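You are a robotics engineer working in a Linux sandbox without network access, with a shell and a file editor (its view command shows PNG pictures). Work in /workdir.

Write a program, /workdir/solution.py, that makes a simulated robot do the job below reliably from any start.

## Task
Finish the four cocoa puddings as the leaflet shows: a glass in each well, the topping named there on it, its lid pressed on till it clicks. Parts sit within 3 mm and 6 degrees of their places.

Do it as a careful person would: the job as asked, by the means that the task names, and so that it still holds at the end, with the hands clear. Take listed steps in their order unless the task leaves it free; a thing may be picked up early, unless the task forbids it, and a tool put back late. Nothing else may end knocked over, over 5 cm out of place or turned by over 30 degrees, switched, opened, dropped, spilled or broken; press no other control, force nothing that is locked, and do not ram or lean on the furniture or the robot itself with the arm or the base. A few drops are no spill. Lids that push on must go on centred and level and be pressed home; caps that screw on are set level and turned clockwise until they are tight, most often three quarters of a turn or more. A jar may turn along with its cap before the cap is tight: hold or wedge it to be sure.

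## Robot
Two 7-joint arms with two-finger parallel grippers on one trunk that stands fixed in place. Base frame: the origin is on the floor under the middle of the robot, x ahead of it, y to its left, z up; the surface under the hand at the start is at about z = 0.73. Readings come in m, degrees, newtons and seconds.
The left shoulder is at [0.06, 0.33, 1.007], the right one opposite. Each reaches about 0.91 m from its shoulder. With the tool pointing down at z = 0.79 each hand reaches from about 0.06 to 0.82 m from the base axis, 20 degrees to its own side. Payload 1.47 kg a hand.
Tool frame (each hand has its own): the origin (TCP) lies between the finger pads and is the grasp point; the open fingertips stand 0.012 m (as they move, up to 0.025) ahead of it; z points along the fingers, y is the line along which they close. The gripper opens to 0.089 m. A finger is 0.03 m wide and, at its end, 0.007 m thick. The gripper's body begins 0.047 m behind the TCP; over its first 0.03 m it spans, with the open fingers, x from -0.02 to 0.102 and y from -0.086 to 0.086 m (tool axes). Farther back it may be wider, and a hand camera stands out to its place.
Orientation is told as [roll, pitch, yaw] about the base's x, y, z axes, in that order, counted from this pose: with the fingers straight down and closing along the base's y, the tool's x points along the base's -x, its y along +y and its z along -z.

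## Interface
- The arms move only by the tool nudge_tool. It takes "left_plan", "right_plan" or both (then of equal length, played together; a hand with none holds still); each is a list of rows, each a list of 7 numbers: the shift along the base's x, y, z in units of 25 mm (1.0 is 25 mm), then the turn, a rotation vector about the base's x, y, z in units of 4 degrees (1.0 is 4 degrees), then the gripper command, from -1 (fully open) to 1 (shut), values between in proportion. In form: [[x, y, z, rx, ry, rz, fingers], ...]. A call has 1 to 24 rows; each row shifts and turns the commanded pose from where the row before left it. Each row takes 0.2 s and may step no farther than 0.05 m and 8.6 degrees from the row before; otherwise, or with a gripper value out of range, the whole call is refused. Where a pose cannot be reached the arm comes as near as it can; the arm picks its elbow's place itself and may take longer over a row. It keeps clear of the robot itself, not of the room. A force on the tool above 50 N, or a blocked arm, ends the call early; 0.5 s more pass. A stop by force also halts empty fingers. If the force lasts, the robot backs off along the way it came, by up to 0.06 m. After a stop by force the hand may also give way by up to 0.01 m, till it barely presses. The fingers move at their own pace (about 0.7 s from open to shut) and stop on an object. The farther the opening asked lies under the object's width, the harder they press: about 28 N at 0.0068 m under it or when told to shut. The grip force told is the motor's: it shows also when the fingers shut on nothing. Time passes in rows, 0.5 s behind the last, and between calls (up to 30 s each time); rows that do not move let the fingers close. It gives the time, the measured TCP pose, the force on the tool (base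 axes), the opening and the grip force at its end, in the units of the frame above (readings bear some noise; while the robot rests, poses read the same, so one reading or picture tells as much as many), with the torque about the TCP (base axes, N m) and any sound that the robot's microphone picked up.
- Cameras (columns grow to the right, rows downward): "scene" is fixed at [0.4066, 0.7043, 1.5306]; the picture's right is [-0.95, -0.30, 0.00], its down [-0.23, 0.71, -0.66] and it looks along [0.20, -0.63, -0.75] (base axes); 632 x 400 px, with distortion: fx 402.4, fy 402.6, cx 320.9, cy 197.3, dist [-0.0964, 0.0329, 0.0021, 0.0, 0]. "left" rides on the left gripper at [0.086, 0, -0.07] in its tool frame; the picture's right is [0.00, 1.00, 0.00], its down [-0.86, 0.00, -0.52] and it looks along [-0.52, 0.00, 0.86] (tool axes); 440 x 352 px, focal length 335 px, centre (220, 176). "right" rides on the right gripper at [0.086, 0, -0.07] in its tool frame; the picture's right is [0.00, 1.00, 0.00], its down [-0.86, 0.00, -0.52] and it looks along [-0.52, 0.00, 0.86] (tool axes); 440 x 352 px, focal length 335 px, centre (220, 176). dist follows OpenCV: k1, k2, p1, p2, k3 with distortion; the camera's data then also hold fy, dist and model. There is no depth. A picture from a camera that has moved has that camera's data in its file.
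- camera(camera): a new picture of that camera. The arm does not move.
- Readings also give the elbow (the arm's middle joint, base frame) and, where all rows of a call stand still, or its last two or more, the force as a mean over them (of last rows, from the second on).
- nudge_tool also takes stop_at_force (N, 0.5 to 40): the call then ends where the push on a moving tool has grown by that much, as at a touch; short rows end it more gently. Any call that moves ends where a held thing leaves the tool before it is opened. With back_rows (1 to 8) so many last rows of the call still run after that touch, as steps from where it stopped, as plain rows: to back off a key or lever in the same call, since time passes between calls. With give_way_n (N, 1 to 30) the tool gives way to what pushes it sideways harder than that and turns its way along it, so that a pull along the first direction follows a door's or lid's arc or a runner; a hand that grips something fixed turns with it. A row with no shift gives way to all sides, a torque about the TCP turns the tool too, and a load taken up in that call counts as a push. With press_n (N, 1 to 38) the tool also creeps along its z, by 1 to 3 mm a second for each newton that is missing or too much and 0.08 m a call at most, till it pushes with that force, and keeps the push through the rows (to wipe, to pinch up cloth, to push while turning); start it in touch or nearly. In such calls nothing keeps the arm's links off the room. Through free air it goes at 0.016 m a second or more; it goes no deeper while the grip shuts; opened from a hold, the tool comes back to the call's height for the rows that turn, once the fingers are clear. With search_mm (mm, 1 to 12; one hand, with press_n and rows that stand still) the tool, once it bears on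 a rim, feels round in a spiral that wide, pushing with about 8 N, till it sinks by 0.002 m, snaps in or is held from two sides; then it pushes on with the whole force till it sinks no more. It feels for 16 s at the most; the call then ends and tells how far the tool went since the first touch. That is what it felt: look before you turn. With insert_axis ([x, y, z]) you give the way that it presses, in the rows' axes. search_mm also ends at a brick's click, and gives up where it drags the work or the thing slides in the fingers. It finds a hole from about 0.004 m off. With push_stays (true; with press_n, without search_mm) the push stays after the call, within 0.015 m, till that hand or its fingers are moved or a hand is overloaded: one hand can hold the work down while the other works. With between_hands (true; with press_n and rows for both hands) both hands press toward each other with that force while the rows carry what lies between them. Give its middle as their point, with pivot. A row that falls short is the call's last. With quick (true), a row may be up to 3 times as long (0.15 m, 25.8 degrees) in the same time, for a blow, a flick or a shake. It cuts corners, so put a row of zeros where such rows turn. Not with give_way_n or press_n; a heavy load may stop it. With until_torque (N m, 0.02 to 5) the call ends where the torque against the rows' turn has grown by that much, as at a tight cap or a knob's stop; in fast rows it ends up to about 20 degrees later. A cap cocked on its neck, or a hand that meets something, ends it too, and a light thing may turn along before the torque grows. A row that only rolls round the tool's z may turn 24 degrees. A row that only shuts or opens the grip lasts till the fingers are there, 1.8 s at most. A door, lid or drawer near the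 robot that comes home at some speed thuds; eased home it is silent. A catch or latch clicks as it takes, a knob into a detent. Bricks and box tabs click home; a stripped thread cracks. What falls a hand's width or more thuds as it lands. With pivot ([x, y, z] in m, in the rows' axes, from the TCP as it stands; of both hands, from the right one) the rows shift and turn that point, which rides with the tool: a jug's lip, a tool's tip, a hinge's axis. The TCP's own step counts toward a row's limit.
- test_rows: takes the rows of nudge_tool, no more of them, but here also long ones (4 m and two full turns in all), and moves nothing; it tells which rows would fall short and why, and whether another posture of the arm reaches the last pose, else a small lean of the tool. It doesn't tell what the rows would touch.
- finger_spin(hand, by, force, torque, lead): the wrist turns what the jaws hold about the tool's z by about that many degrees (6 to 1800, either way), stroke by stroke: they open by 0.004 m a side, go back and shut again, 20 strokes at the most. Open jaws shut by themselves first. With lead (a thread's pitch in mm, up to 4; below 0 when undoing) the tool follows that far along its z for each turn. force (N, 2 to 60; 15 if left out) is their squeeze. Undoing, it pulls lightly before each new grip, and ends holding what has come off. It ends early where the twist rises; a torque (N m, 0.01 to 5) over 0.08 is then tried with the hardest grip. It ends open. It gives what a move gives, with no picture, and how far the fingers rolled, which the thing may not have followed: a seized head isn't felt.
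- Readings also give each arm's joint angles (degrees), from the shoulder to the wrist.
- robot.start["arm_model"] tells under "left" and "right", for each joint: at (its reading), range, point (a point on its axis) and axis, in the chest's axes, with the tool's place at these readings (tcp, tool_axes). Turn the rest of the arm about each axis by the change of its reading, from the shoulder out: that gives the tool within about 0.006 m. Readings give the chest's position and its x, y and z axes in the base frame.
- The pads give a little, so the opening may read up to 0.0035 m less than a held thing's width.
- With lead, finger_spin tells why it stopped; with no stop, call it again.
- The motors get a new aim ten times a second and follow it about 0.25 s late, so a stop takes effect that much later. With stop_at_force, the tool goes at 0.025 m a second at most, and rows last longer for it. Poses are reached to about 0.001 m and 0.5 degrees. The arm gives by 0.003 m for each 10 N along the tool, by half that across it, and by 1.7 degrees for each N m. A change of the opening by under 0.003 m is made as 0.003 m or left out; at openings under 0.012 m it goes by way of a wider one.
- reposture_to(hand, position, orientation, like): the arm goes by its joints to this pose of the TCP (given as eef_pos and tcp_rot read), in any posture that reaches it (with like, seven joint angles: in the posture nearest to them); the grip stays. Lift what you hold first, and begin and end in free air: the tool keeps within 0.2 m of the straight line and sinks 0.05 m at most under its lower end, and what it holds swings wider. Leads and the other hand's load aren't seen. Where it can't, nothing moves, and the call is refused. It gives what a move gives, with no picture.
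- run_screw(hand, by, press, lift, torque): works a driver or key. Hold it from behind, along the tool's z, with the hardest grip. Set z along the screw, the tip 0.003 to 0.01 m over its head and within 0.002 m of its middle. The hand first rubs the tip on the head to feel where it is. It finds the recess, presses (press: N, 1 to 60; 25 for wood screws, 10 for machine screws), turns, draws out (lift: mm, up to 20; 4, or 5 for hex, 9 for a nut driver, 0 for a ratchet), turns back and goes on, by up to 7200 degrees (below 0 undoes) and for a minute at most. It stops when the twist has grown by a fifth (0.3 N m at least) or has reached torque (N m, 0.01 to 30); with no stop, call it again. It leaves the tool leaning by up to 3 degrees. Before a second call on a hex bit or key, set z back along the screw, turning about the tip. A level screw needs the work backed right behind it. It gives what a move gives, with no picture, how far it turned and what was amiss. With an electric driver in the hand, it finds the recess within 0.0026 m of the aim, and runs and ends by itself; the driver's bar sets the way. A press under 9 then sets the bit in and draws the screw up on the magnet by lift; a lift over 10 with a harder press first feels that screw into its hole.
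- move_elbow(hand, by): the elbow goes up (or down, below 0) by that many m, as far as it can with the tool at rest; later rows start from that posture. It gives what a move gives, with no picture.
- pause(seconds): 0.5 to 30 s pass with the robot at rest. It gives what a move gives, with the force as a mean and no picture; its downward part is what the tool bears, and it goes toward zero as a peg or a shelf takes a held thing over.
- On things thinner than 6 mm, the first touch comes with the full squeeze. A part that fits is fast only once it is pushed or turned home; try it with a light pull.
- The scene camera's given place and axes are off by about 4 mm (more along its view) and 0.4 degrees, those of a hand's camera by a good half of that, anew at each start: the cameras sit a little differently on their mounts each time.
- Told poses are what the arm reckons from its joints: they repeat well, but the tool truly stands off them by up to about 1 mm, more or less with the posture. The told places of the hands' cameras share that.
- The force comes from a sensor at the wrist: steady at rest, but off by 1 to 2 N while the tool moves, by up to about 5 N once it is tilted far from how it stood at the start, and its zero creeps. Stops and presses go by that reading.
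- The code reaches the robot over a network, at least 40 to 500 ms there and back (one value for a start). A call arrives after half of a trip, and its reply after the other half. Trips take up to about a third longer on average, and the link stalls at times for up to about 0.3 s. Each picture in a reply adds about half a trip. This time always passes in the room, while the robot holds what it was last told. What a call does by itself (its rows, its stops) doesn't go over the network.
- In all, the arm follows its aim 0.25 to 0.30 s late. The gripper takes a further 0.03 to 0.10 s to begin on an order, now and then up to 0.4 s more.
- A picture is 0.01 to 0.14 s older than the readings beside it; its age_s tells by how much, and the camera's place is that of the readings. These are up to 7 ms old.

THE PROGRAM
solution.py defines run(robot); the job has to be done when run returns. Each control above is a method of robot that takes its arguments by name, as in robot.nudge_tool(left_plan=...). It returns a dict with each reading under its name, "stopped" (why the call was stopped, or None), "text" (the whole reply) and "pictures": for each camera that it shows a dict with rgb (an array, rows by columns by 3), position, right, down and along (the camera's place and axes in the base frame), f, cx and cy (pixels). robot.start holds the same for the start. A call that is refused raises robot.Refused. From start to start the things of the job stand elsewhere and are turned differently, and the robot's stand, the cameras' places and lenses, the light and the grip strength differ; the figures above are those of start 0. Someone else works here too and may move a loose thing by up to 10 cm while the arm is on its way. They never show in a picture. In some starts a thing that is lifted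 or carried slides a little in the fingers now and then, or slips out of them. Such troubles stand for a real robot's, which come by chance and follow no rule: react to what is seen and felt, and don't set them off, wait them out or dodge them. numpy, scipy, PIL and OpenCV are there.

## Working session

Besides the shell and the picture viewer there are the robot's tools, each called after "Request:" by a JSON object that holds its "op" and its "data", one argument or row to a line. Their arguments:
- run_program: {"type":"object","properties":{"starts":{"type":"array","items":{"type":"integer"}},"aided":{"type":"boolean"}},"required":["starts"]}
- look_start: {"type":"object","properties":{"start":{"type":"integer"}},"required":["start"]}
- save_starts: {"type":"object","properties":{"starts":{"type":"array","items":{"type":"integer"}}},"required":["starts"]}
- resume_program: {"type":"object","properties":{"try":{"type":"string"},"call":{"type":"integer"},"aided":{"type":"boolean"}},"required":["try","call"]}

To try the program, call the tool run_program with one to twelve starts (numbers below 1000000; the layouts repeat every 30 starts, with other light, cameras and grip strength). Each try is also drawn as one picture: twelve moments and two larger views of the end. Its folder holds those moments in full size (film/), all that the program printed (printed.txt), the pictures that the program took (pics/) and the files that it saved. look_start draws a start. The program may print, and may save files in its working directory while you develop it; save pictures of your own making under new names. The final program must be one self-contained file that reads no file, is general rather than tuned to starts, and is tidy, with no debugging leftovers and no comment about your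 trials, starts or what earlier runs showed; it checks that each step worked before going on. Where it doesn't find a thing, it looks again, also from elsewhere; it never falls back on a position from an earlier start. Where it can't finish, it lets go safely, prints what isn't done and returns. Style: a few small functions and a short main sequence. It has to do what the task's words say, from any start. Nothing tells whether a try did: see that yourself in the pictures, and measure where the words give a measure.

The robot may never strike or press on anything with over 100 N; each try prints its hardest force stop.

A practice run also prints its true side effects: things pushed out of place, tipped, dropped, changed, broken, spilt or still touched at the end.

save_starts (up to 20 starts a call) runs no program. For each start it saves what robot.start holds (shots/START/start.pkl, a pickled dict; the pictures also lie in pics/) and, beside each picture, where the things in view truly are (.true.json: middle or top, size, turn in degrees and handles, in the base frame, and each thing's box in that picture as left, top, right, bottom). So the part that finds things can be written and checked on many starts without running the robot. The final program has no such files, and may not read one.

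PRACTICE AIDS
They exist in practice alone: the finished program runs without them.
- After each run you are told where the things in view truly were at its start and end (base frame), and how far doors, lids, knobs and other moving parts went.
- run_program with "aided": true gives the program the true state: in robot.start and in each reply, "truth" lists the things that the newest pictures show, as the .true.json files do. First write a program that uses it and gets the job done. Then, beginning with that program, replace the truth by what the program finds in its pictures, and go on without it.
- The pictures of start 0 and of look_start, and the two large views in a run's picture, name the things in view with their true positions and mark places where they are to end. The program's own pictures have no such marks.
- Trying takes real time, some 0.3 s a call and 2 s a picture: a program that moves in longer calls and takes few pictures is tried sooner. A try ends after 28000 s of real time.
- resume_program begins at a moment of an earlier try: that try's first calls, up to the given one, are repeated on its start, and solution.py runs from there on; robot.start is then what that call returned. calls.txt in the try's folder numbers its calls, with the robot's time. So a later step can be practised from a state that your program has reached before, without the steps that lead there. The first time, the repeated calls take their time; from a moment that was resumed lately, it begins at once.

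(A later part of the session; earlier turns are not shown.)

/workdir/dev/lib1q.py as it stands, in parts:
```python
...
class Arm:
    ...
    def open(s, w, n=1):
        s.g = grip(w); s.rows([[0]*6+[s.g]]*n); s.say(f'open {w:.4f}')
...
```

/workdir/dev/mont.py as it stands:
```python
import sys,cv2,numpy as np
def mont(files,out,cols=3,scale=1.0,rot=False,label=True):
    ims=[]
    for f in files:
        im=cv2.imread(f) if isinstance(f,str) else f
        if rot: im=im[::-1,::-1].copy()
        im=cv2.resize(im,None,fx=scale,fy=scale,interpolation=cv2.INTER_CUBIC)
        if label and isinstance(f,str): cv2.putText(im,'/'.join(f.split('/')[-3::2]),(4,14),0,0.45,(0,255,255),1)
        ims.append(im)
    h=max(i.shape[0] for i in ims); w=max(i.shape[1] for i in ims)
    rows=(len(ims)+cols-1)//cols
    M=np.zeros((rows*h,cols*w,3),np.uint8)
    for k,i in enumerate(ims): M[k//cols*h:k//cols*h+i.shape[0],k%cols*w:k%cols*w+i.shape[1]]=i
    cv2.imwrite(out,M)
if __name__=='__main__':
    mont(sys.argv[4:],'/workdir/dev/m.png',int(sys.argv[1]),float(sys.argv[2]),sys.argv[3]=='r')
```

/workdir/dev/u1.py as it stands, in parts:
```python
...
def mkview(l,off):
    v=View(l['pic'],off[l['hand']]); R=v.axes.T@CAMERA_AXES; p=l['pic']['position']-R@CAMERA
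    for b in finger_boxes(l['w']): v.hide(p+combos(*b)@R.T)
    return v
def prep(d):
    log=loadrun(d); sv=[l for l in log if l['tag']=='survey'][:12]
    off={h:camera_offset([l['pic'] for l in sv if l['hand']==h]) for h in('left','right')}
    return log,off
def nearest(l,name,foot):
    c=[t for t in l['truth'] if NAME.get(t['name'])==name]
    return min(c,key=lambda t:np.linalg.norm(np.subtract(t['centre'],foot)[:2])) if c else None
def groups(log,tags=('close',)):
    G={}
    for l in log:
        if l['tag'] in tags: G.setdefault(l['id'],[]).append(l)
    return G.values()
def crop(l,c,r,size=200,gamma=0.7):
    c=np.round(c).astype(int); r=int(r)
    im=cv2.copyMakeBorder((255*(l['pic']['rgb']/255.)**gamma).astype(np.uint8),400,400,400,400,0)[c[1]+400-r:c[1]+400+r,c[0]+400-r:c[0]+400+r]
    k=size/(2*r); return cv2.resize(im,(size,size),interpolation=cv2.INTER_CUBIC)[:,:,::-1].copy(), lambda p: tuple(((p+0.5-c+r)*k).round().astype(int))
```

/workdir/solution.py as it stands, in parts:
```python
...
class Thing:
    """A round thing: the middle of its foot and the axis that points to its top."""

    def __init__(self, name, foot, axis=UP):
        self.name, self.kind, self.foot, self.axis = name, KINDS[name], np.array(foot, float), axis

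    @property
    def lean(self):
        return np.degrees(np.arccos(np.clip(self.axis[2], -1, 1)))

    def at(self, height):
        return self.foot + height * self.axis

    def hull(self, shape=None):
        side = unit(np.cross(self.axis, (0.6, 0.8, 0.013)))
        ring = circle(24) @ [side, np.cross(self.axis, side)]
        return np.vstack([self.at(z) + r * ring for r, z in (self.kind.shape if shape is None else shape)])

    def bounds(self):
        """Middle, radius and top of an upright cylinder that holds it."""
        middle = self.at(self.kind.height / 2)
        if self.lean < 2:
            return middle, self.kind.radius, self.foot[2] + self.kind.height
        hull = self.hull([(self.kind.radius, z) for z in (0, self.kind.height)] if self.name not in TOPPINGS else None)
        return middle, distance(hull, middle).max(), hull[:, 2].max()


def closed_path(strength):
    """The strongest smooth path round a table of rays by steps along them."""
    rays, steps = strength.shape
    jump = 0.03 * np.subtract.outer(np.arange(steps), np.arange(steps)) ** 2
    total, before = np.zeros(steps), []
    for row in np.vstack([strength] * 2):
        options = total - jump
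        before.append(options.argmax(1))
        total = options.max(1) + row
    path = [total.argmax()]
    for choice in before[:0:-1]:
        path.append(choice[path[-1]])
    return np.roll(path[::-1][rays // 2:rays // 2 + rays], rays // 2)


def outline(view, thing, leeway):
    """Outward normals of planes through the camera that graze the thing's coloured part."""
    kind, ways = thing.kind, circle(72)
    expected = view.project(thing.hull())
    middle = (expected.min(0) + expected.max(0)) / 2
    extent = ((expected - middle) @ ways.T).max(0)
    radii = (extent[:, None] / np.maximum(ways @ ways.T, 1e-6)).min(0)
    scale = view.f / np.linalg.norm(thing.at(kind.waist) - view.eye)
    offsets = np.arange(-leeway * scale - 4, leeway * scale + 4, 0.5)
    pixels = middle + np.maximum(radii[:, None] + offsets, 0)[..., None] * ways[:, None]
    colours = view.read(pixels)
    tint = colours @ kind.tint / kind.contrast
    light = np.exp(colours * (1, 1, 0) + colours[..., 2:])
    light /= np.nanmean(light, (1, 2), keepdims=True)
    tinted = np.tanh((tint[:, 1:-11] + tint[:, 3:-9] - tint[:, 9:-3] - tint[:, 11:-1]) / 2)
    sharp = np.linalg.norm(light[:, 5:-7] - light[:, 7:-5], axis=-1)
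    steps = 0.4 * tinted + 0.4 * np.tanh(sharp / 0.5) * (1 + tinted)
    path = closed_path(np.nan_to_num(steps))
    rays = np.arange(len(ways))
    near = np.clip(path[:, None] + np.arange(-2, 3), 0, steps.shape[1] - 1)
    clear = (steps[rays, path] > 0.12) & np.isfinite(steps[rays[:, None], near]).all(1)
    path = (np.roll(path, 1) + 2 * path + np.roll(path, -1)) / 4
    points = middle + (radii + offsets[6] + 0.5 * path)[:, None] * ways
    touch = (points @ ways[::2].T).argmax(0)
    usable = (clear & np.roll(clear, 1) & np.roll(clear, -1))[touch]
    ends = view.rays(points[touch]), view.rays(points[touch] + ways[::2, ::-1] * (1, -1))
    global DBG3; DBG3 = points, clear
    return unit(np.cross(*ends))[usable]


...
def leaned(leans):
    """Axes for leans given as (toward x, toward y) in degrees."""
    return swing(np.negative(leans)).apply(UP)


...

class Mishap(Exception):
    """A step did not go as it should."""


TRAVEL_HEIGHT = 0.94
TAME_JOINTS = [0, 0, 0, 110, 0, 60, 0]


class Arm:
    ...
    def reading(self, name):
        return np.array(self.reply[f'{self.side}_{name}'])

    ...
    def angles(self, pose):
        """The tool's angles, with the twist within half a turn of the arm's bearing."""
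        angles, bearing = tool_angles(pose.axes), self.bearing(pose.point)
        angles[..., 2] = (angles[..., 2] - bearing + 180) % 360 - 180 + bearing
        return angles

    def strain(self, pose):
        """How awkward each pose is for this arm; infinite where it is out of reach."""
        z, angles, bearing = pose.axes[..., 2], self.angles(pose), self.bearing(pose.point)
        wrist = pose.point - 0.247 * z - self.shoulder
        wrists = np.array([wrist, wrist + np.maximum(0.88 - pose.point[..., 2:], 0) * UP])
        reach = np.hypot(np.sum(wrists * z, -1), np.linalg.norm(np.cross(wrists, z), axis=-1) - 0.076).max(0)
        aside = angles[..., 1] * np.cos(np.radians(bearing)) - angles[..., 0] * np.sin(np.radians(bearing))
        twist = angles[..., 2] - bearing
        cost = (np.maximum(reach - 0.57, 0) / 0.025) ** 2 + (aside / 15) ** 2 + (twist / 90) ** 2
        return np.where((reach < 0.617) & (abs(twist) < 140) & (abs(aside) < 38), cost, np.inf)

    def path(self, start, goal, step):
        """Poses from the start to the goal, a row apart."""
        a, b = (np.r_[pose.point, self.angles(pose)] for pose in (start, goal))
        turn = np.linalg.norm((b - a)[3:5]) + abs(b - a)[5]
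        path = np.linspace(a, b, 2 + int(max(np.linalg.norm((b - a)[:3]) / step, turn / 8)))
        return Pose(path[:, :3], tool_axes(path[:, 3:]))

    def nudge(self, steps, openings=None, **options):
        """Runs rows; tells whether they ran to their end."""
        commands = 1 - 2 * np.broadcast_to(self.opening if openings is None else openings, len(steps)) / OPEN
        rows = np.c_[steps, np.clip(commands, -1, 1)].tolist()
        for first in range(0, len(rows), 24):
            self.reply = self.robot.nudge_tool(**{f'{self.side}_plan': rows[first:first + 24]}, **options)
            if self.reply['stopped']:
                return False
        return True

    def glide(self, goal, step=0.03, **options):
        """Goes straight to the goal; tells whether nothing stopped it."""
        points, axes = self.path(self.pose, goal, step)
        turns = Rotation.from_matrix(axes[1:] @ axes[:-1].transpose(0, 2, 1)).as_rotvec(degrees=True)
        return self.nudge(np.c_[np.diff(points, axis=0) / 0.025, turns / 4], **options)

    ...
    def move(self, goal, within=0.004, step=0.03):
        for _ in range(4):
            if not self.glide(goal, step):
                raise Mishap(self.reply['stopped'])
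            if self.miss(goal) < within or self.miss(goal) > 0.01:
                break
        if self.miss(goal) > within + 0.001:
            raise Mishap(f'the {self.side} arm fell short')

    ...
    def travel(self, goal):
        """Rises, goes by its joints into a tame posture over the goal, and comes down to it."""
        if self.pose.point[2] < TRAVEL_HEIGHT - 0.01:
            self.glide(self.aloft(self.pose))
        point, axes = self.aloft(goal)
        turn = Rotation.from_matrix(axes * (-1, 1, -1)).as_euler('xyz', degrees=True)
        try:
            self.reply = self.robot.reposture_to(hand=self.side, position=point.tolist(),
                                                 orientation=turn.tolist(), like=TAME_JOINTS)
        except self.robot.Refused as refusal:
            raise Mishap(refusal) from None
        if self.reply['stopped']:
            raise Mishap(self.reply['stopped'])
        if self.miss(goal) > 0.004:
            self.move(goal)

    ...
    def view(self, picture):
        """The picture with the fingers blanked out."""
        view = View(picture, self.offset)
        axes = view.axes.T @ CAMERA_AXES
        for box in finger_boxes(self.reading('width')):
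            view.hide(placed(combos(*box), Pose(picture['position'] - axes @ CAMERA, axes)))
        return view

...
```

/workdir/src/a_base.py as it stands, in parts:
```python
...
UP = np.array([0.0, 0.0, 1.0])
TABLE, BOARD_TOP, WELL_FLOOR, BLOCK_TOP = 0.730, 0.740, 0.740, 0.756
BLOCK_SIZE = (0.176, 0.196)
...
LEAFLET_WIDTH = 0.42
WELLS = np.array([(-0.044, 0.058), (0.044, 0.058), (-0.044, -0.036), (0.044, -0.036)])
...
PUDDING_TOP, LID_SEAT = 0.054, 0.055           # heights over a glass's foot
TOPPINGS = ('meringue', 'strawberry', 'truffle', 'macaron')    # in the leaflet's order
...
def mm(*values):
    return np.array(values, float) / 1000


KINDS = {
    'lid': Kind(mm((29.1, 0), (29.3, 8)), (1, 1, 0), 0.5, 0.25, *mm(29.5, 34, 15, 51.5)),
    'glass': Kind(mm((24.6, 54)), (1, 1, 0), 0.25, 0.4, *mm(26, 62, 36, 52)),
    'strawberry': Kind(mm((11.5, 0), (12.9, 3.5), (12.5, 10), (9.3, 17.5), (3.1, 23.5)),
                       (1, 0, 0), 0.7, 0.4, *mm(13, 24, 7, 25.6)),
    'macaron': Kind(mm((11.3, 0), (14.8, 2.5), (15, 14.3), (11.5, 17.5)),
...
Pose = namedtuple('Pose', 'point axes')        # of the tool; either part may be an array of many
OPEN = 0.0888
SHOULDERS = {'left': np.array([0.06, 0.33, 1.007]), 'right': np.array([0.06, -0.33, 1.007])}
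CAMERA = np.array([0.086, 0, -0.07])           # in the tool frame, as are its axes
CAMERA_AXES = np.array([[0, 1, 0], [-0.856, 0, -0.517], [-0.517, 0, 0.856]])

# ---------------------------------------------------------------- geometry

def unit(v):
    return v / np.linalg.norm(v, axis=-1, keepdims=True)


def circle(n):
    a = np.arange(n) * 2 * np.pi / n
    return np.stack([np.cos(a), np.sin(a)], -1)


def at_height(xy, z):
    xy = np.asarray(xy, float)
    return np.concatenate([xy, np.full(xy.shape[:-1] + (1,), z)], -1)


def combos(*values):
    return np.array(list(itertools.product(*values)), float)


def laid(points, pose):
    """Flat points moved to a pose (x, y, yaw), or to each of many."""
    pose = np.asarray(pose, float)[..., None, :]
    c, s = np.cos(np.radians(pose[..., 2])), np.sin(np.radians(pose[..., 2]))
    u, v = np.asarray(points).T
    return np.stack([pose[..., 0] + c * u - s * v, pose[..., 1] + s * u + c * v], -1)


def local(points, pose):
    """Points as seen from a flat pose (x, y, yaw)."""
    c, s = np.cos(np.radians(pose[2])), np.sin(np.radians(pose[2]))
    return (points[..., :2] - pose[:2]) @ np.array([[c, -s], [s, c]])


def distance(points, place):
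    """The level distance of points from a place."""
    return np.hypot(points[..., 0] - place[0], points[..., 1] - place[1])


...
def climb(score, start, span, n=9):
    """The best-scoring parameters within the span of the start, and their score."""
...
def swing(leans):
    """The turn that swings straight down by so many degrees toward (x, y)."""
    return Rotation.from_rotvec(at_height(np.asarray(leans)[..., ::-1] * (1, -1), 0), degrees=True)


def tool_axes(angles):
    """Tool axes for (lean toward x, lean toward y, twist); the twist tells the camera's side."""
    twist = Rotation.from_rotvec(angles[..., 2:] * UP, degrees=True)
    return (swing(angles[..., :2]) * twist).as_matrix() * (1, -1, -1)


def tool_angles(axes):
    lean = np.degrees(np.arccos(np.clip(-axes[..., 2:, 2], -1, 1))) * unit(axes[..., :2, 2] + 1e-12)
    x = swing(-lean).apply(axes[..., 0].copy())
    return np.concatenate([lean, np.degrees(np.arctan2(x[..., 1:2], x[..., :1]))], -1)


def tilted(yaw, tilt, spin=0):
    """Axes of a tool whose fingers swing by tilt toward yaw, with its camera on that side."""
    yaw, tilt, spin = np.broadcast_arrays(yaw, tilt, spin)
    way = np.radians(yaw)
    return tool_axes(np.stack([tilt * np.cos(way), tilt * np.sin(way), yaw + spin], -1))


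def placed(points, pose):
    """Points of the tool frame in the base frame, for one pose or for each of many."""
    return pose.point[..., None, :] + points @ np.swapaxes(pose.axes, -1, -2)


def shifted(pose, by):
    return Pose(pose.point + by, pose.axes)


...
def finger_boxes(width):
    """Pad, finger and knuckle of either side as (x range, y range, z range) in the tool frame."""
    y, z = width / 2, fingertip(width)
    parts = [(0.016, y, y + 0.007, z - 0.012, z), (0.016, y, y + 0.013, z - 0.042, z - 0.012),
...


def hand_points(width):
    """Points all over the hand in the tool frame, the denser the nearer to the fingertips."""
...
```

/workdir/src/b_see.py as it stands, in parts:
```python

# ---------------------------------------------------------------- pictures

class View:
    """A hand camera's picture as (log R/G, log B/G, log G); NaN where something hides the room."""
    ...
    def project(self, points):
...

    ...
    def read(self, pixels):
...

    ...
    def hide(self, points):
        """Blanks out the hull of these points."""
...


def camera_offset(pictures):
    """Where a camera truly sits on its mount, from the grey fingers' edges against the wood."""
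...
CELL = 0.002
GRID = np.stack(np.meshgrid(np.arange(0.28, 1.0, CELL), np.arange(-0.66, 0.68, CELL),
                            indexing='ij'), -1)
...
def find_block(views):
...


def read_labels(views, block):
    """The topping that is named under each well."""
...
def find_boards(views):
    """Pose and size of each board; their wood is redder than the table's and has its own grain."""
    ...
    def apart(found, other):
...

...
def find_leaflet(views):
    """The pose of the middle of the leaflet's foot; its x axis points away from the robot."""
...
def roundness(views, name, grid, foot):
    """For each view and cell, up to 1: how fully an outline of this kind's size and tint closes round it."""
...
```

View /workdir/dev/m.png

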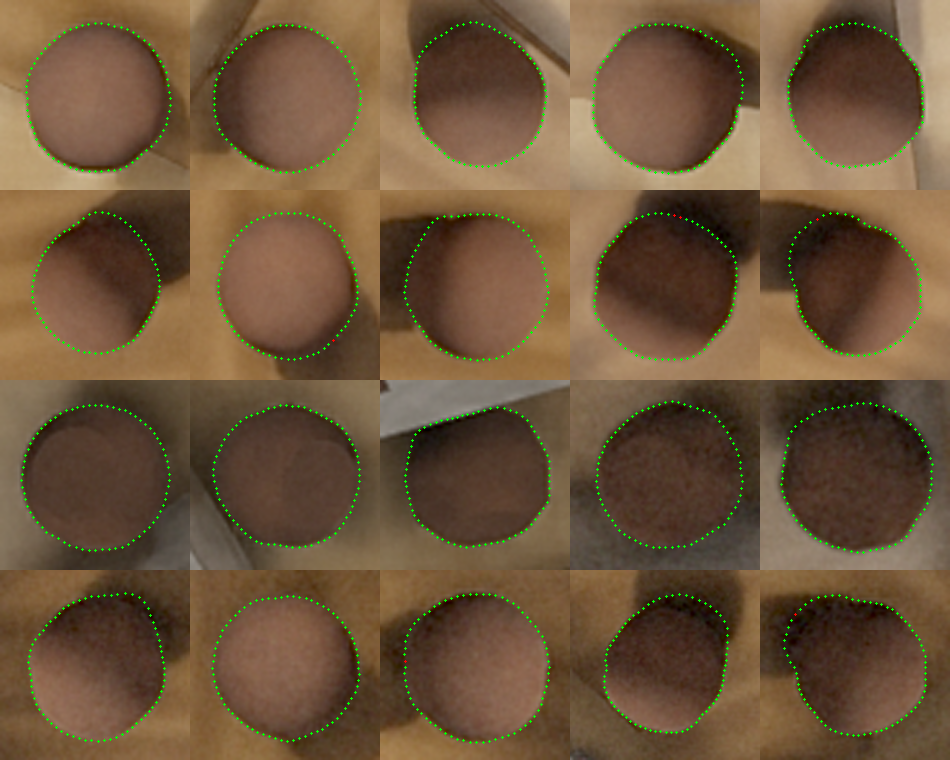

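```bash
cd /workdir && cat > src/c_fit.py <<'EOF'


# ---------------------------------------------------------------- measuring a thing

EDGE_NOISE = 0.0005


class Thing:
    """A round thing: the middle of its foot and the axis that points to its top."""

    def __init__(self, name, foot, axis=UP):
        self.name, self.kind, self.foot, self.axis = name, KINDS[name], np.array(foot, float), axis

    @property
    def lean(self):
        return np.degrees(np.arccos(np.clip(self.axis[2], -1, 1)))

    @property
    def middle(self):
        return self.at(self.kind.height / 2)

    def at(self, height):
        return self.foot + height * self.axis

    def rings(self, shape):
        side = unit(np.cross(self.axis, (0.6, 0.8, 0.013)))
        ring = circle(24) @ [side, np.cross(self.axis, side)]
        return np.vstack([self.at(z) + r * ring for r, z in shape])

    def hull(self):
        """Points round the whole thing, its clear parts included."""
        kind = self.kind
        return self.rings(kind.shape if self.name in TOPPINGS else [(kind.radius, 0), (kind.radius, kind.height)])

    def moved(self, before, after):
        """The thing as it stands once the tool that holds it has gone from one pose to the other."""
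        turn = after.axes @ before.axes.T
        return Thing(self.name, after.point + turn @ (self.foot - before.point), turn @ self.axis)


def extent(kind, cosines):
    """How far a thing's coloured part reaches from its foot in ways at these cosines to its axis."""
    radii, heights = kind.shape.T
    cosines = np.asarray(cosines)[..., None]
    return (radii * np.sqrt(np.maximum(1 - cosines ** 2, 0)) + heights * cosines).max(-1)


def closed_path(strength):
    """The strongest smooth path round a table of rays by steps along them."""
    rays, steps = strength.shape
    jump = 0.03 * np.subtract.outer(np.arange(steps), np.arange(steps)) ** 2
    total, before = np.zeros(steps), []
    for row in np.vstack([strength] * 2):
        options = total - jump
        before.append(options.argmax(1))
        total = options.max(1) + row
    path = [total.argmax()]
    for choice in before[:0:-1]:
        path.append(choice[path[-1]])
    return np.roll(path[::-1][rays // 2:rays // 2 + rays], rays // 2)


def outline(view, thing, leeway):
    """Outward normals of planes through the camera that graze the thing's coloured part."""
    kind, ways = thing.kind, circle(72)
    expected = view.project(thing.rings(kind.shape))
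    middle = (expected.min(0) + expected.max(0)) / 2
    reach = ((expected - middle) @ ways.T).max(0)
    radii = (reach[:, None] / np.maximum(ways @ ways.T, 1e-6)).min(0)
    scale = view.f / np.linalg.norm(thing.at(kind.waist) - view.eye)
    offsets = np.arange(-leeway * scale - 4, leeway * scale + 4, 0.5)
    pixels = middle + np.maximum(radii[:, None] + offsets, 0)[..., None] * ways[:, None]
    colours = view.read(pixels)
    tint = colours @ kind.tint / kind.contrast
    light = np.exp(colours * (1, 1, 0) + colours[..., 2:])
    light /= np.nanmean(light, (1, 2), keepdims=True)
    tinted = np.tanh((tint[:, 1:-11] + tint[:, 3:-9] - tint[:, 9:-3] - tint[:, 11:-1]) / 2)
    sharp = np.linalg.norm(light[:, 5:-7] - light[:, 7:-5], axis=-1)
    steps = 0.4 * tinted + 0.4 * np.tanh(sharp / 0.5) * (1 + tinted)
    path = closed_path(np.nan_to_num(steps))
    rays = np.arange(len(ways))
    near = np.clip(path[:, None] + np.arange(-2, 3), 0, steps.shape[1] - 1)
    clear = (steps[rays, path] > 0.12) & np.isfinite(steps[rays[:, None], near]).all(1)
    path = (np.roll(path, 1) + 2 * path + np.roll(path, -1)) / 4
    points = middle + (radii + offsets[6] + 0.5 * path)[:, None] * ways
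    touch = (points @ ways[::2].T).argmax(0)
    usable = (clear & np.roll(clear, 1) & np.roll(clear, -1))[touch]
    ends = view.rays(points[touch]), view.rays(points[touch] + ways[::2, ::-1] * (1, -1))
    global DBG3; DBG3 = points, clear
    return unit(np.cross(*ends))[usable]


def fit_feet(thing, views, outlines, axes, spread):
    """For each trial axis, the foot that fits the outlines best and its misfit. The foot is
    expected within the spread of where it was, and each camera may be a little off its place."""
    normals = np.vstack(outlines)
    if len(normals) < 8 * len(views):
        raise Mishap(f'the {thing.name} does not show where it is looked for')
    which = np.repeat(np.arange(len(views)), [len(planes) for planes in outlines])
    eyes = np.array([view.eye for view in views])[which]
    wanted = (np.sum(normals * (eyes - thing.foot), -1) - extent(thing.kind, axes @ normals.T)) / EDGE_NOISE
    slack = [normals * (which == i)[:, None] * 0.0006 for i in range(len(views))]
    rows = np.hstack([normals * spread, np.full((len(normals), 1), 0.0001), *slack]) / EDGE_NOISE
    weights = np.ones_like(wanted)
    for _ in range(6):
        weighted = weights[:, None] * rows.T
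        fit = np.linalg.solve(weighted @ rows + np.eye(rows.shape[1]), weighted @ wanted[..., None])[..., 0]
        errors = fit @ rows.T - wanted
        weights = 1 / (1 + errors ** 2)
    misfit = (np.log1p(errors ** 2).sum(-1) + (fit ** 2).sum(-1)) / len(normals)
    return thing.foot + fit[:, :3] * spread, misfit


def leaned(leans):
    """Axes for leans given as (toward x, toward y) in degrees."""
    return swing(np.negative(leans)).apply(UP)


def fit_thing(views, thing, levels):
    """The thing's pose from several views. It stands or lies on one of these levels, and it is
    unlikely to lean unless there is a step between them."""
    def fit(leans):
        axes, lean = leaned(leans), np.linalg.norm(leans, axis=-1)
        feet, misfit = fit_feet(thing, views, outlines, axes, mm(20, 20, 20))
        lowest = feet[:, 2] - (extent(thing.kind, -axes[:, 2]) if thing.name != 'glass' else 0)
        afloat = abs(np.subtract.outer(lowest, levels)).min(-1) / 0.002
        unsteady = 0.03 + 0.12 * ((lean < 100) & (len(levels) == 1))
        return feet, misfit + 0.02 * np.minimum(afloat, 3) ** 2 + unsteady * (lean > 0)

    span = {'glass': 12, 'lid': 30, 'macaron': 80}.get(thing.name, 170)
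    for leeway in mm(7, 3, 2):
        outlines = [outline(view, thing, leeway) for view in views]
        lean, score = climb(lambda leans: -fit(leans)[1], (0, 0), (span, span), n=17)
        thing = Thing(thing.name, fit(lean[None])[0][0], leaned(lean))
    global DBG4; DBG4 = -score, sum(map(len, outlines))
    if -score > 1.3:
        raise Mishap(f'what is seen does not look like the {thing.name}')
    level = levels[abs(levels - thing.foot[2]).argmin()]
    if thing.lean < 1 and abs(level - thing.foot[2]) < 0.004:
        thing.foot[2] = level
    return thing


def refit(view, thing):
    """The thing with its place corrected from one view; its lean and height are taken as known."""
    for leeway in mm(6, 2):
        feet, misfit = fit_feet(thing, [view], [outline(view, thing, leeway)], thing.axis[None], mm(6, 6, 0.7))
        thing = Thing(thing.name, at_height(feet[0, :2], thing.foot[2]), thing.axis)
    global DBG4; DBG4 = misfit[0], len(outline(view, thing, leeway))
    if misfit[0] > 1.5:
        raise Mishap(f'what is seen does not look like the {thing.name}')
    return thing
EOF
python3 - <<'EOF'
a=open('/workdir/src/a_base.py').read()
a=a.replace('''

# ---------------------------------------------------------------- geometry''','''

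class Mishap(Exception):
    """A step did not go as it should."""


# ---------------------------------------------------------------- geometry''')
open('/workdir/src/a_base.py','w').write(a)
EOF
cat > src/d_arm.py <<'EOF'


# ---------------------------------------------------------------- the arms

CLEAR_HEIGHT, TRAVEL_HEIGHT = 0.88, 0.94       # of the TCP: over all things, and for a swing by the joints
TAME_JOINTS = [0, 0, 0, 110, 0, 60, 0]


def raised(pose, height):
    return shifted(pose, np.maximum(height - pose.point[..., 2:], 0) * UP)


class Arm:
    def __init__(self, robot, side):
        self.robot, self.side, self.shoulder = robot, side, SHOULDERS[side]
        self.reply, self.opening, self.offset, self.shunned = robot.start, OPEN, None, []

    def reading(self, name):
        return np.array(self.reply[f'{self.side}_{name}'])

    @property
    def pose(self):
        turn = Rotation.from_euler('xyz', self.reading('tcp_rot'), degrees=True)
        return Pose(self.reading('eef_pos'), turn.as_matrix() * (-1, 1, -1))

    def bearing(self, point):
        return np.degrees(np.arctan2(*(point - self.shoulder).T[1::-1]))

    def angles(self, pose):
        """The tool's angles, with the twist within half a turn of the arm's bearing."""
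        angles, bearing = tool_angles(pose.axes), self.bearing(pose.point)
        angles[..., 2] = (angles[..., 2] - bearing + 180) % 360 - 180 + bearing
        return angles

    def strain(self, poses):
        """How awkward each pose is for this arm; infinite where it is out of reach."""
        z, angles, bearing = poses.axes[..., 2], self.angles(poses), self.bearing(poses.point)
        wrists = np.array([poses.point, raised(poses, CLEAR_HEIGHT).point]) - 0.247 * z - self.shoulder
        reach = np.hypot(np.sum(wrists * z, -1), np.linalg.norm(np.cross(wrists, z), axis=-1) - 0.076).max(0)
        aside = angles[..., 1] * np.cos(np.radians(bearing)) - angles[..., 0] * np.sin(np.radians(bearing))
        twist = angles[..., 2] - bearing
        cost = (np.maximum(abs(reach - 0.45) - 0.12, 0) / 0.03) ** 2 + (aside / 15) ** 2 + (twist / 90) ** 2
        for point, axes in self.shunned:
            cost += 5 * ((distance(poses.point, point) < 0.03) & (np.sum(poses.axes * axes, (-1, -2)) > 2.9))
        return np.where((reach < 0.617) & (abs(twist) < 140) & (abs(aside) < 38), cost, np.inf)

    def path(self, start, goal, step):
        """Poses from the start to the goal, a row apart."""
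        a, b = (np.r_[pose.point, self.angles(pose)] for pose in (start, goal))
        turn = np.linalg.norm((b - a)[3:5]) + abs(b - a)[5]
        path = np.linspace(a, b, 2 + int(max(np.linalg.norm((b - a)[:3]) / step, turn / 8)))
        return Pose(path[:, :3], tool_axes(path[:, 3:]))

    def nudge(self, steps, openings=None, **options):
        """Runs rows; tells whether they ran to their end."""
        commands = 1 - 2 * np.broadcast_to(self.opening if openings is None else openings, len(steps)) / OPEN
        rows = np.c_[steps, np.clip(commands, -1, 1)].tolist()
        for first in range(0, len(rows), 24):
            self.reply = self.robot.nudge_tool(**{f'{self.side}_plan': rows[first:first + 24]}, **options)
            if 'left the tool' in (self.reply['stopped'] or ''):
                raise Mishap('it slipped out of the fingers')
            if self.reply['stopped']:
                return False
        return True

    def glide(self, goal, step=0.03, **options):
        """Goes straight to the goal; tells whether nothing stopped it."""
        points, axes = self.path(self.pose, goal, step)
        turns = Rotation.from_matrix(axes[1:] @ axes[:-1].transpose(0, 2, 1)).as_rotvec(degrees=True)
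        return self.nudge(np.c_[np.diff(points, axis=0) / 0.025, turns / 4], **options)

    def miss(self, goal):
        turn = Rotation.from_matrix(goal.axes @ self.pose.axes.T).magnitude()
        return max(np.linalg.norm(goal.point - self.pose.point), 0.03 * turn)

    def fail(self, goal, why):
        self.shunned.append(goal)
        raise Mishap(f'the {self.side} hand {why}')

    def move(self, goal, step=0.03, **options):
        if self.miss(goal) > 0.001 and not self.glide(goal, step, **options):
            self.fail(goal, 'met something on its way')
        if self.miss(goal) > 0.005:
            self.fail(goal, 'fell short')

    def lower(self, goal, step=0.005):
        self.move(goal, step, stop_at_force=4)

    def settle(self, goal):
        for _ in range(4):
            if self.miss(goal) > 0.0006:
                self.glide(goal)

    def fingers(self, *openings):
        if abs(self.reading('width') - openings) .max() > 0.0002:
            self.opening = openings[-1]
            self.nudge(np.zeros((len(openings) + 1, 6)), [*openings, self.opening])

    def aloft(self, pose):
        """The pose drawn up to the travel height, and a little toward the shoulder."""
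        inward = unit((self.shoulder - pose.point) * (1, 1, 0))
        return shifted(raised(pose, TRAVEL_HEIGHT), 0.03 * inward * (pose.point[2] < TRAVEL_HEIGHT - 0.01))

    def rise(self):
        for lift in (lambda pose: raised(pose, CLEAR_HEIGHT), self.aloft):
            if self.miss(lift(self.pose)) > 0.01:
                self.glide(lift(self.pose))

    def travel(self, goal, opening=OPEN):
        """Rises, goes by its joints into a tame posture over the goal, and comes down to it."""
        self.rise()
        self.fingers(opening)
        point, axes = self.aloft(goal)
        turn = Rotation.from_matrix(axes * (-1, 1, -1)).as_euler('xyz', degrees=True)
        try:
            self.reply = self.robot.reposture_to(hand=self.side, position=point.tolist(),
                                                 orientation=turn.tolist(), like=TAME_JOINTS)
        except self.robot.Refused:
            self.fail(goal, 'found no way')
        if self.miss(goal) > 0.005:
            self.move(raised(goal, CLEAR_HEIGHT))
            self.lower(goal)

    def park(self):
        goal = Pose(np.array([0.42, np.sign(self.shoulder[1]) * 0.5, 1.0]), tilted(0, 31))
        if self.miss(goal) > 0.01:
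            self.travel(goal)

    def picture(self):
        return self.robot.camera(camera=self.side)['pictures'][self.side]

    def view(self, picture):
        """The picture with the fingers blanked out."""
        view = View(picture, self.offset)
        axes = view.axes.T @ CAMERA_AXES
        for box in finger_boxes(self.reading('width')):
            view.hide(placed(combos(*box), Pose(picture['position'] - axes @ CAMERA, axes)))
        return view

    def look(self):
        return self.view(self.picture())
EOF
cat > src/e_scene.py <<'EOF'


# ---------------------------------------------------------------- what is known of the table

class Scene:
    """The block, the boards, the leaflet, the loose things and what each well holds."""

    def __init__(self, arms):
        self.arms, self.loose, self.decoys, self.served = arms, [], [], [[] for _ in WELLS]
        self.block = self.boards = self.leaflet = self.menu = None

    def seat(self, name, well):
        """A thing of this kind in its place at that well."""
        height = {'glass': 0, 'lid': LID_SEAT}.get(name, PUDDING_TOP)
        return Thing(name, at_height(laid(WELLS, self.block)[well], WELL_FLOOR + height))

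    def things(self):
        return self.loose + [self.seat(name, well) for well, names in enumerate(self.served) for name in names]

    def slabs(self, points):
        """For the block and each board: how far outside it the points are, and its top."""
        for pose, size, top in [(self.block, BLOCK_SIZE, BLOCK_TOP), *self.boards]:
            u, v = local(points, pose)
            yield np.maximum(abs(u) - size[0] / 2, abs(v) - size[1] / 2), top

    def before_leaflet(self, points):
        u, v = local(points, self.leaflet)
        return np.maximum(0.5 * (points[..., 2] - TABLE) - 0.866 * u, abs(v) - LEAFLET_WIDTH / 2)

    def gap(self, points, skip=None):
        """How clear of everything the points are; room to the side counts a third of room below."""
        z = points[..., 2]
        gap = np.minimum(z - TABLE, (self.before_leaflet(points) - 0.004) / 3)
        for outside, top in self.slabs(points):
            gap = np.minimum(gap, np.maximum(outside / 3, z - top))
        for thing in self.things():
            hull = thing.hull()
            low = (z < hull[:, 2].max() + 0.02) & (abs(points[..., 1] - thing.middle[1]) < 0.08)
            if thing is not skip and low.any():
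                away = distance(points[low], thing.middle)
                clear = np.maximum((away - distance(hull, thing.middle).max()) / 3, z[low] - hull[:, 2].max())
                if thing.name == 'glass':
                    clear = np.maximum(clear, np.minimum(0.0245 - away, z[low] - thing.at(PUDDING_TOP)[2]))
                gap[low] = np.minimum(gap[low], clear)
        return gap

    def level(self, points):
        """The height of what bears a thing at each point: table, board, block, well or pudding."""
        level = np.max([np.where(outside < 0, top, TABLE) for outside, top in self.slabs(points)], 0)
        for centre, names in zip(laid(WELLS, self.block), self.served):
            level = np.where(distance(points, centre) < 0.027, WELL_FLOOR + PUDDING_TOP * bool(names), level)
        return level

    def levels(self, place, radius):
        return np.unique(self.level(place[:2] + np.vstack([circle(24) * r for r in np.linspace(0, radius, 4)])))

    def use(self, arm):
        """Parks the other arm, and gives this one."""
        for other in self.arms:
            if other is not arm:
                other.park()
        return arm


def overhead_views(scene, shift):
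    views = []
    for arm, (outer, inner) in zip(scene.arms, ((0.39, 0.13), (-0.36, -0.11))):
        pictures, axes, rows = [], tilted(0, 31), (0.47, 0.62, 0.77)
        for x, y in [(x, outer) for x in rows] + [(x, inner) for x in rows[::-1]]:
            scene.use(arm).travel(Pose(np.array([x, y, 1.11]) + shift - axes @ CAMERA, axes))
            pictures.append(arm.picture())
        if arm.offset is None:
            arm.offset = camera_offset(pictures)
        views += [arm.view(picture) for picture in pictures]
    return views


def find_things(scene, views):
    """The likeliest places of as many things of each kind as are still to be served."""
    free = scene.before_leaflet(at_height(GRID, TABLE)) > 0.005
    for well, names in enumerate(scene.served):
        if names:
            free &= distance(GRID, scene.seat('glass', well).foot) > 0.045
    things = []
    for name, kind in KINDS.items():
        score = np.nan_to_num(np.nanmax(roundness(views, name, GRID, 0.737), 0))
        for decoy in scene.decoys:
            score[(distance(GRID, decoy.foot) < 0.012) & (decoy.name == name)] /= 2
        for _ in range((1 if name in TOPPINGS else 4) - sum(name in names for names in scene.served)):
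            place = GRID.reshape(-1, 2)[(score * free).argmax()]
            if (score * free).max() > kind.least:
                things.append(Thing(name, at_height(place, scene.level(place))))
                free &= distance(GRID, place) > kind.radius + 0.008
    return things


def survey(scene, shift=(0, 0, 0)):
    views = overhead_views(scene, shift)
    block, share = find_block(views)
    if share < 0.3:
        raise Mishap('the marble block is not in sight')
    scene.block, scene.boards, scene.leaflet = block, find_boards(views), find_leaflet(views)
    scene.menu = scene.menu or read_labels(views, block)
    scene.loose = find_things(scene, views)


def close_views(scene, thing):
    """Pictures of a thing from three sides, as the hand turns about an axis that points at it."""
    options, target = [], thing.at(thing.kind.shape[0, 1] + 0.008)
    for arm, (tilt, aside, away) in itertools.product(
            scene.arms, combos(range(0, 51, 5), (-20, 0, 20), mm(85, 105, 125, 150))):
        axes = tilted(arm.bearing(thing.foot) + aside, tilt, np.array([-100, 0, 100]))
        poses = Pose(target - away * axes[..., 2], axes)
        options.append((arm.strain(poses).max() + (tilt / 20) ** 2 + away / 0.015, arm, list(map(Pose, *poses))))
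    for cost, arm, poses in sorted(options, key=lambda option: option[0]):
        sweep = [placed(hand_points(OPEN), arm.path(a, b, 1)) for a, b in itertools.pairwise(poses)]
        if cost < np.inf and scene.gap(np.concatenate(sweep)).min() > 0.008:
            views = []
            for pose in poses:
                (arm.move if views else scene.use(arm).travel)(pose)
                views.append(arm.look())
            return views
    raise Mishap(f'no hand can get a close look at the {thing.name}')


def locate(scene, views, thing):
    """The pose of a thing that is expected within a few centimetres of this one's place."""
    steps = np.arange(-0.07, 0.07, CELL)
    grid = thing.foot[:2] + np.stack(np.meshgrid(steps, steps, indexing='ij'), -1)
    levels = scene.levels(thing.foot, 0.03)
    scores = np.nan_to_num([np.nanmean(roundness(views, thing.name, grid, level), 0) for level in levels])
    scores *= distance(grid, thing.foot) < 0.03
    level, *cell = np.unravel_index(scores.argmax(), scores.shape)
    global DBG5; DBG5 = scores.max()
    found = Thing(thing.name, at_height(grid[tuple(cell)], levels[level]))
    return fit_thing(views, found, scene.levels(found.foot, thing.kind.radius + 0.005))
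EOF
python3 - <<'EOF'
a=open('/workdir/src/a_base.py').read()
a=a.replace('''    """Points as seen from a flat pose (x, y, yaw)."""
    c, s = np.cos(np.radians(pose[2])), np.sin(np.radians(pose[2]))
    return (points[..., :2] - pose[:2]) @ np.array([[c, -s], [s, c]])''','''    """The two coordinates of points as seen from a flat pose (x, y, yaw)."""
    c, s = np.cos(np.radians(pose[2])), np.sin(np.radians(pose[2]))
    x, y = points[..., 0] - pose[0], points[..., 1] - pose[1]
    return c * x + s * y, c * y - s * x''')
open('/workdir/src/a_base.py','w').write(a)
EOF
cat >> dev/u1.py <<'EOF'
def mkscene(log,off):
    sv=[mkview(l,off) for l in [l for l in log if l['tag']=='survey'][:12]]
    class R: start={}
    sc=Scene([Arm(R,s) for s in SHOULDERS])
    sc.block,_=find_block(sv); sc.boards=find_boards(sv); sc.leaflet=find_leaflet(sv); sc.menu=read_labels(sv,sc.block); sc.loose=find_things(sc,sv)
    return sc
EOF
cat > dev/u6.py <<'EOF'
from u1 import *
import u1
for d in sorted(glob.glob('runs/012_*')):
    log,off=prep(d); sc=mkscene(log,off); s=''
    for L in groups(log,('close',)):
        name=L[0]['name']; t=nearest(L[-1],name,L[0]['foot']); t0=time.time()
        try: th=locate(sc,[mkview(l,off) for l in L],Thing(name,L[0]['foot']))
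        except Mishap as m: s+=f'\n   {name} {m} {u1.DBG5:.2f} {u1.DBG4}'; continue
        e=(th.middle-t['centre'])*1000
        if t['tilt'] or th.lean or abs(e).max()>1.5 or u1.DBG5<0.5 or u1.DBG4[0]>0.45: s+=f"\n   {name} T{t['tilt']} est {th.lean:.0f} {e.round(1)} round {u1.DBG5:.2f} mis {u1.DBG4[0]:.2f} n{u1.DBG4[1]} {time.time()-t0:.1f}s"
    print(d,s)
EOF
python3 dev/u6.py
```

```text
runs/012_start63 
   lid T0 est 2 [ 0.9 -0.  -0.6] round 0.89 mis 0.20 n108 0.2s
   lid T12 est 12 [-0.2  0.8  0.5] round 0.63 mis 0.15 n106 0.2s
   glass T0 est 0 [ 0.3 -1.6  0. ] round 0.99 mis 0.47 n108 0.1s
   strawberry T139 est 139 [-0.5 -1.  -0.5] round 0.67 mis 0.24 n108 0.2s
runs/012_start66 
   lid the lid does not show where it is looked for 0.04 (np.float64(0.17937398477665448), 107)
   glass T0 est 0 [-1.3  0.1  0. ] round 0.95 mis 0.48 n106 0.1s
   strawberry T112 est 137 [-0.1  0.9 -2.1] round 0.94 mis 0.37 n108 0.2s
   meringue T38 est 38 [-0.3 -0.3  1.7] round 0.99 mis 0.22 n108 0.2s
runs/012_start70 
   lid T13 est 12 [ 0.3 -0.5 -0.2] round 0.64 mis 0.22 n108 0.2s
   lid T11 est 10 [ 0.1  0.3 -0.3] round 0.77 mis 0.18 n108 0.2s
   glass T0 est 0 [-0.8  0.8  0. ] round 0.99 mis 0.48 n108 0.1s
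   macaron T35 est 35 [-0.6  0.2 -0.5] round 0.75 mis 0.17 n108 0.2s
runs/012_start73 
   lid T0 est 0 [-0.3 -0.3  0. ] round 0.50 mis 0.44 n106 0.2s
   glass T0 est 0 [-0.3  2.3  0. ] round 0.94 mis 0.61 n99 0.1s
   strawberry T0 est 10 [1.2 1.3 1.5] round 0.98 mis 0.36 n108 0.2s
   macaron T40 est 40 [0.  0.8 0.9] round 0.66 mis 0.20 n108 0.2s
   meringue T122 est 128 [-0.3 -0.4 -0.1] round 0.88 mis 0.30 n108 0.2s
runs/012_start75 
   lid T10 est 10 [0.5 1.2 1.4] round 0.69 mis 0.17 n108 0.2s
   lid T0 est 0 [0.5 0.8 0. ] round 0.75 mis 0.59 n103 0.2s
   glass T0 est 0 [-0.1  0.5  0. ] round 0.97 mis 0.50 n106 0.1s
   strawberry T0 est 6 [0.6 0.5 2.5] round 0.83 mis 0.34 n108 0.2s
   truffle T142 est 143 [1.1 1.4 0.1] round 0.84 mis 0.21 n108 0.2s
runs/012_start77 
   glass T0 est 0 [ 1.  -0.5  0. ] round 0.94 mis 0.47 n108 0.1s
   macaron T40 est 39 [-0.  -0.2 -0.6] round 0.81 mis 0.15 n108 0.2s
   meringue T0 est 0 [ 1.7 -0.1  0. ] round 0.69 mis 0.78 n101 0.2s
runs/012_start80 
   lid T11 est 11 [0.5 1.  1. ] round 0.69 mis 0.13 n108 0.2s
   strawberry T0 est 11 [0.6 2.8 0.4] round 0.92 mis 0.47 n108 0.2s
   meringue T122 est 123 [-0.3  1.2 -0.9] round 0.88 mis 0.21 n108 0.2s
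runs/012_start86 
   lid the lid does not show where it is looked for 0.04 (np.float64(0.25270701537735835), 108)
   glass T0 est 0 [-0.9  1.5  0. ] round 0.98 mis 0.44 n108 0.2s
   macaron T37 est 37 [-0.3 -0.8 -1.5] round 0.84 mis 0.18 n108 0.2s
   meringue T39 est 37 [ 0.  -1.3 -1.1] round 0.94 mis 0.46 n108 0.2s
```

```bash
cd /workdir && cat > dev/u7.py <<'EOF'
from u1 import *
import u1
ims=[]
for d in sorted(glob.glob('runs/012_*')):
    log,off=prep(d)
    for L in groups(log,('close',)):
        name=L[0]['name']
        if name!='glass': continue
        t=nearest(L[0],name,L[0]['foot']); th=Thing(name,np.array(t['centre'])-[0,0,0.031])
        for l in L:
            v=mkview(l,off); outline(v,th,0.003); pts,clear=u1.DBG3; im,f=crop(l,pts.mean(0),np.abs(pts-pts.mean(0)).max()*1.9,250,0.6)
            for p,ok in zip(pts,clear): cv2.circle(im,f(p),1,(0,255,0) if ok else (0,0,255),-1)
            ims.append(im)
mont(ims,'dev/m.png',6,1.0)
EOF
python3 dev/u7.py
```

```text
(no output)
```

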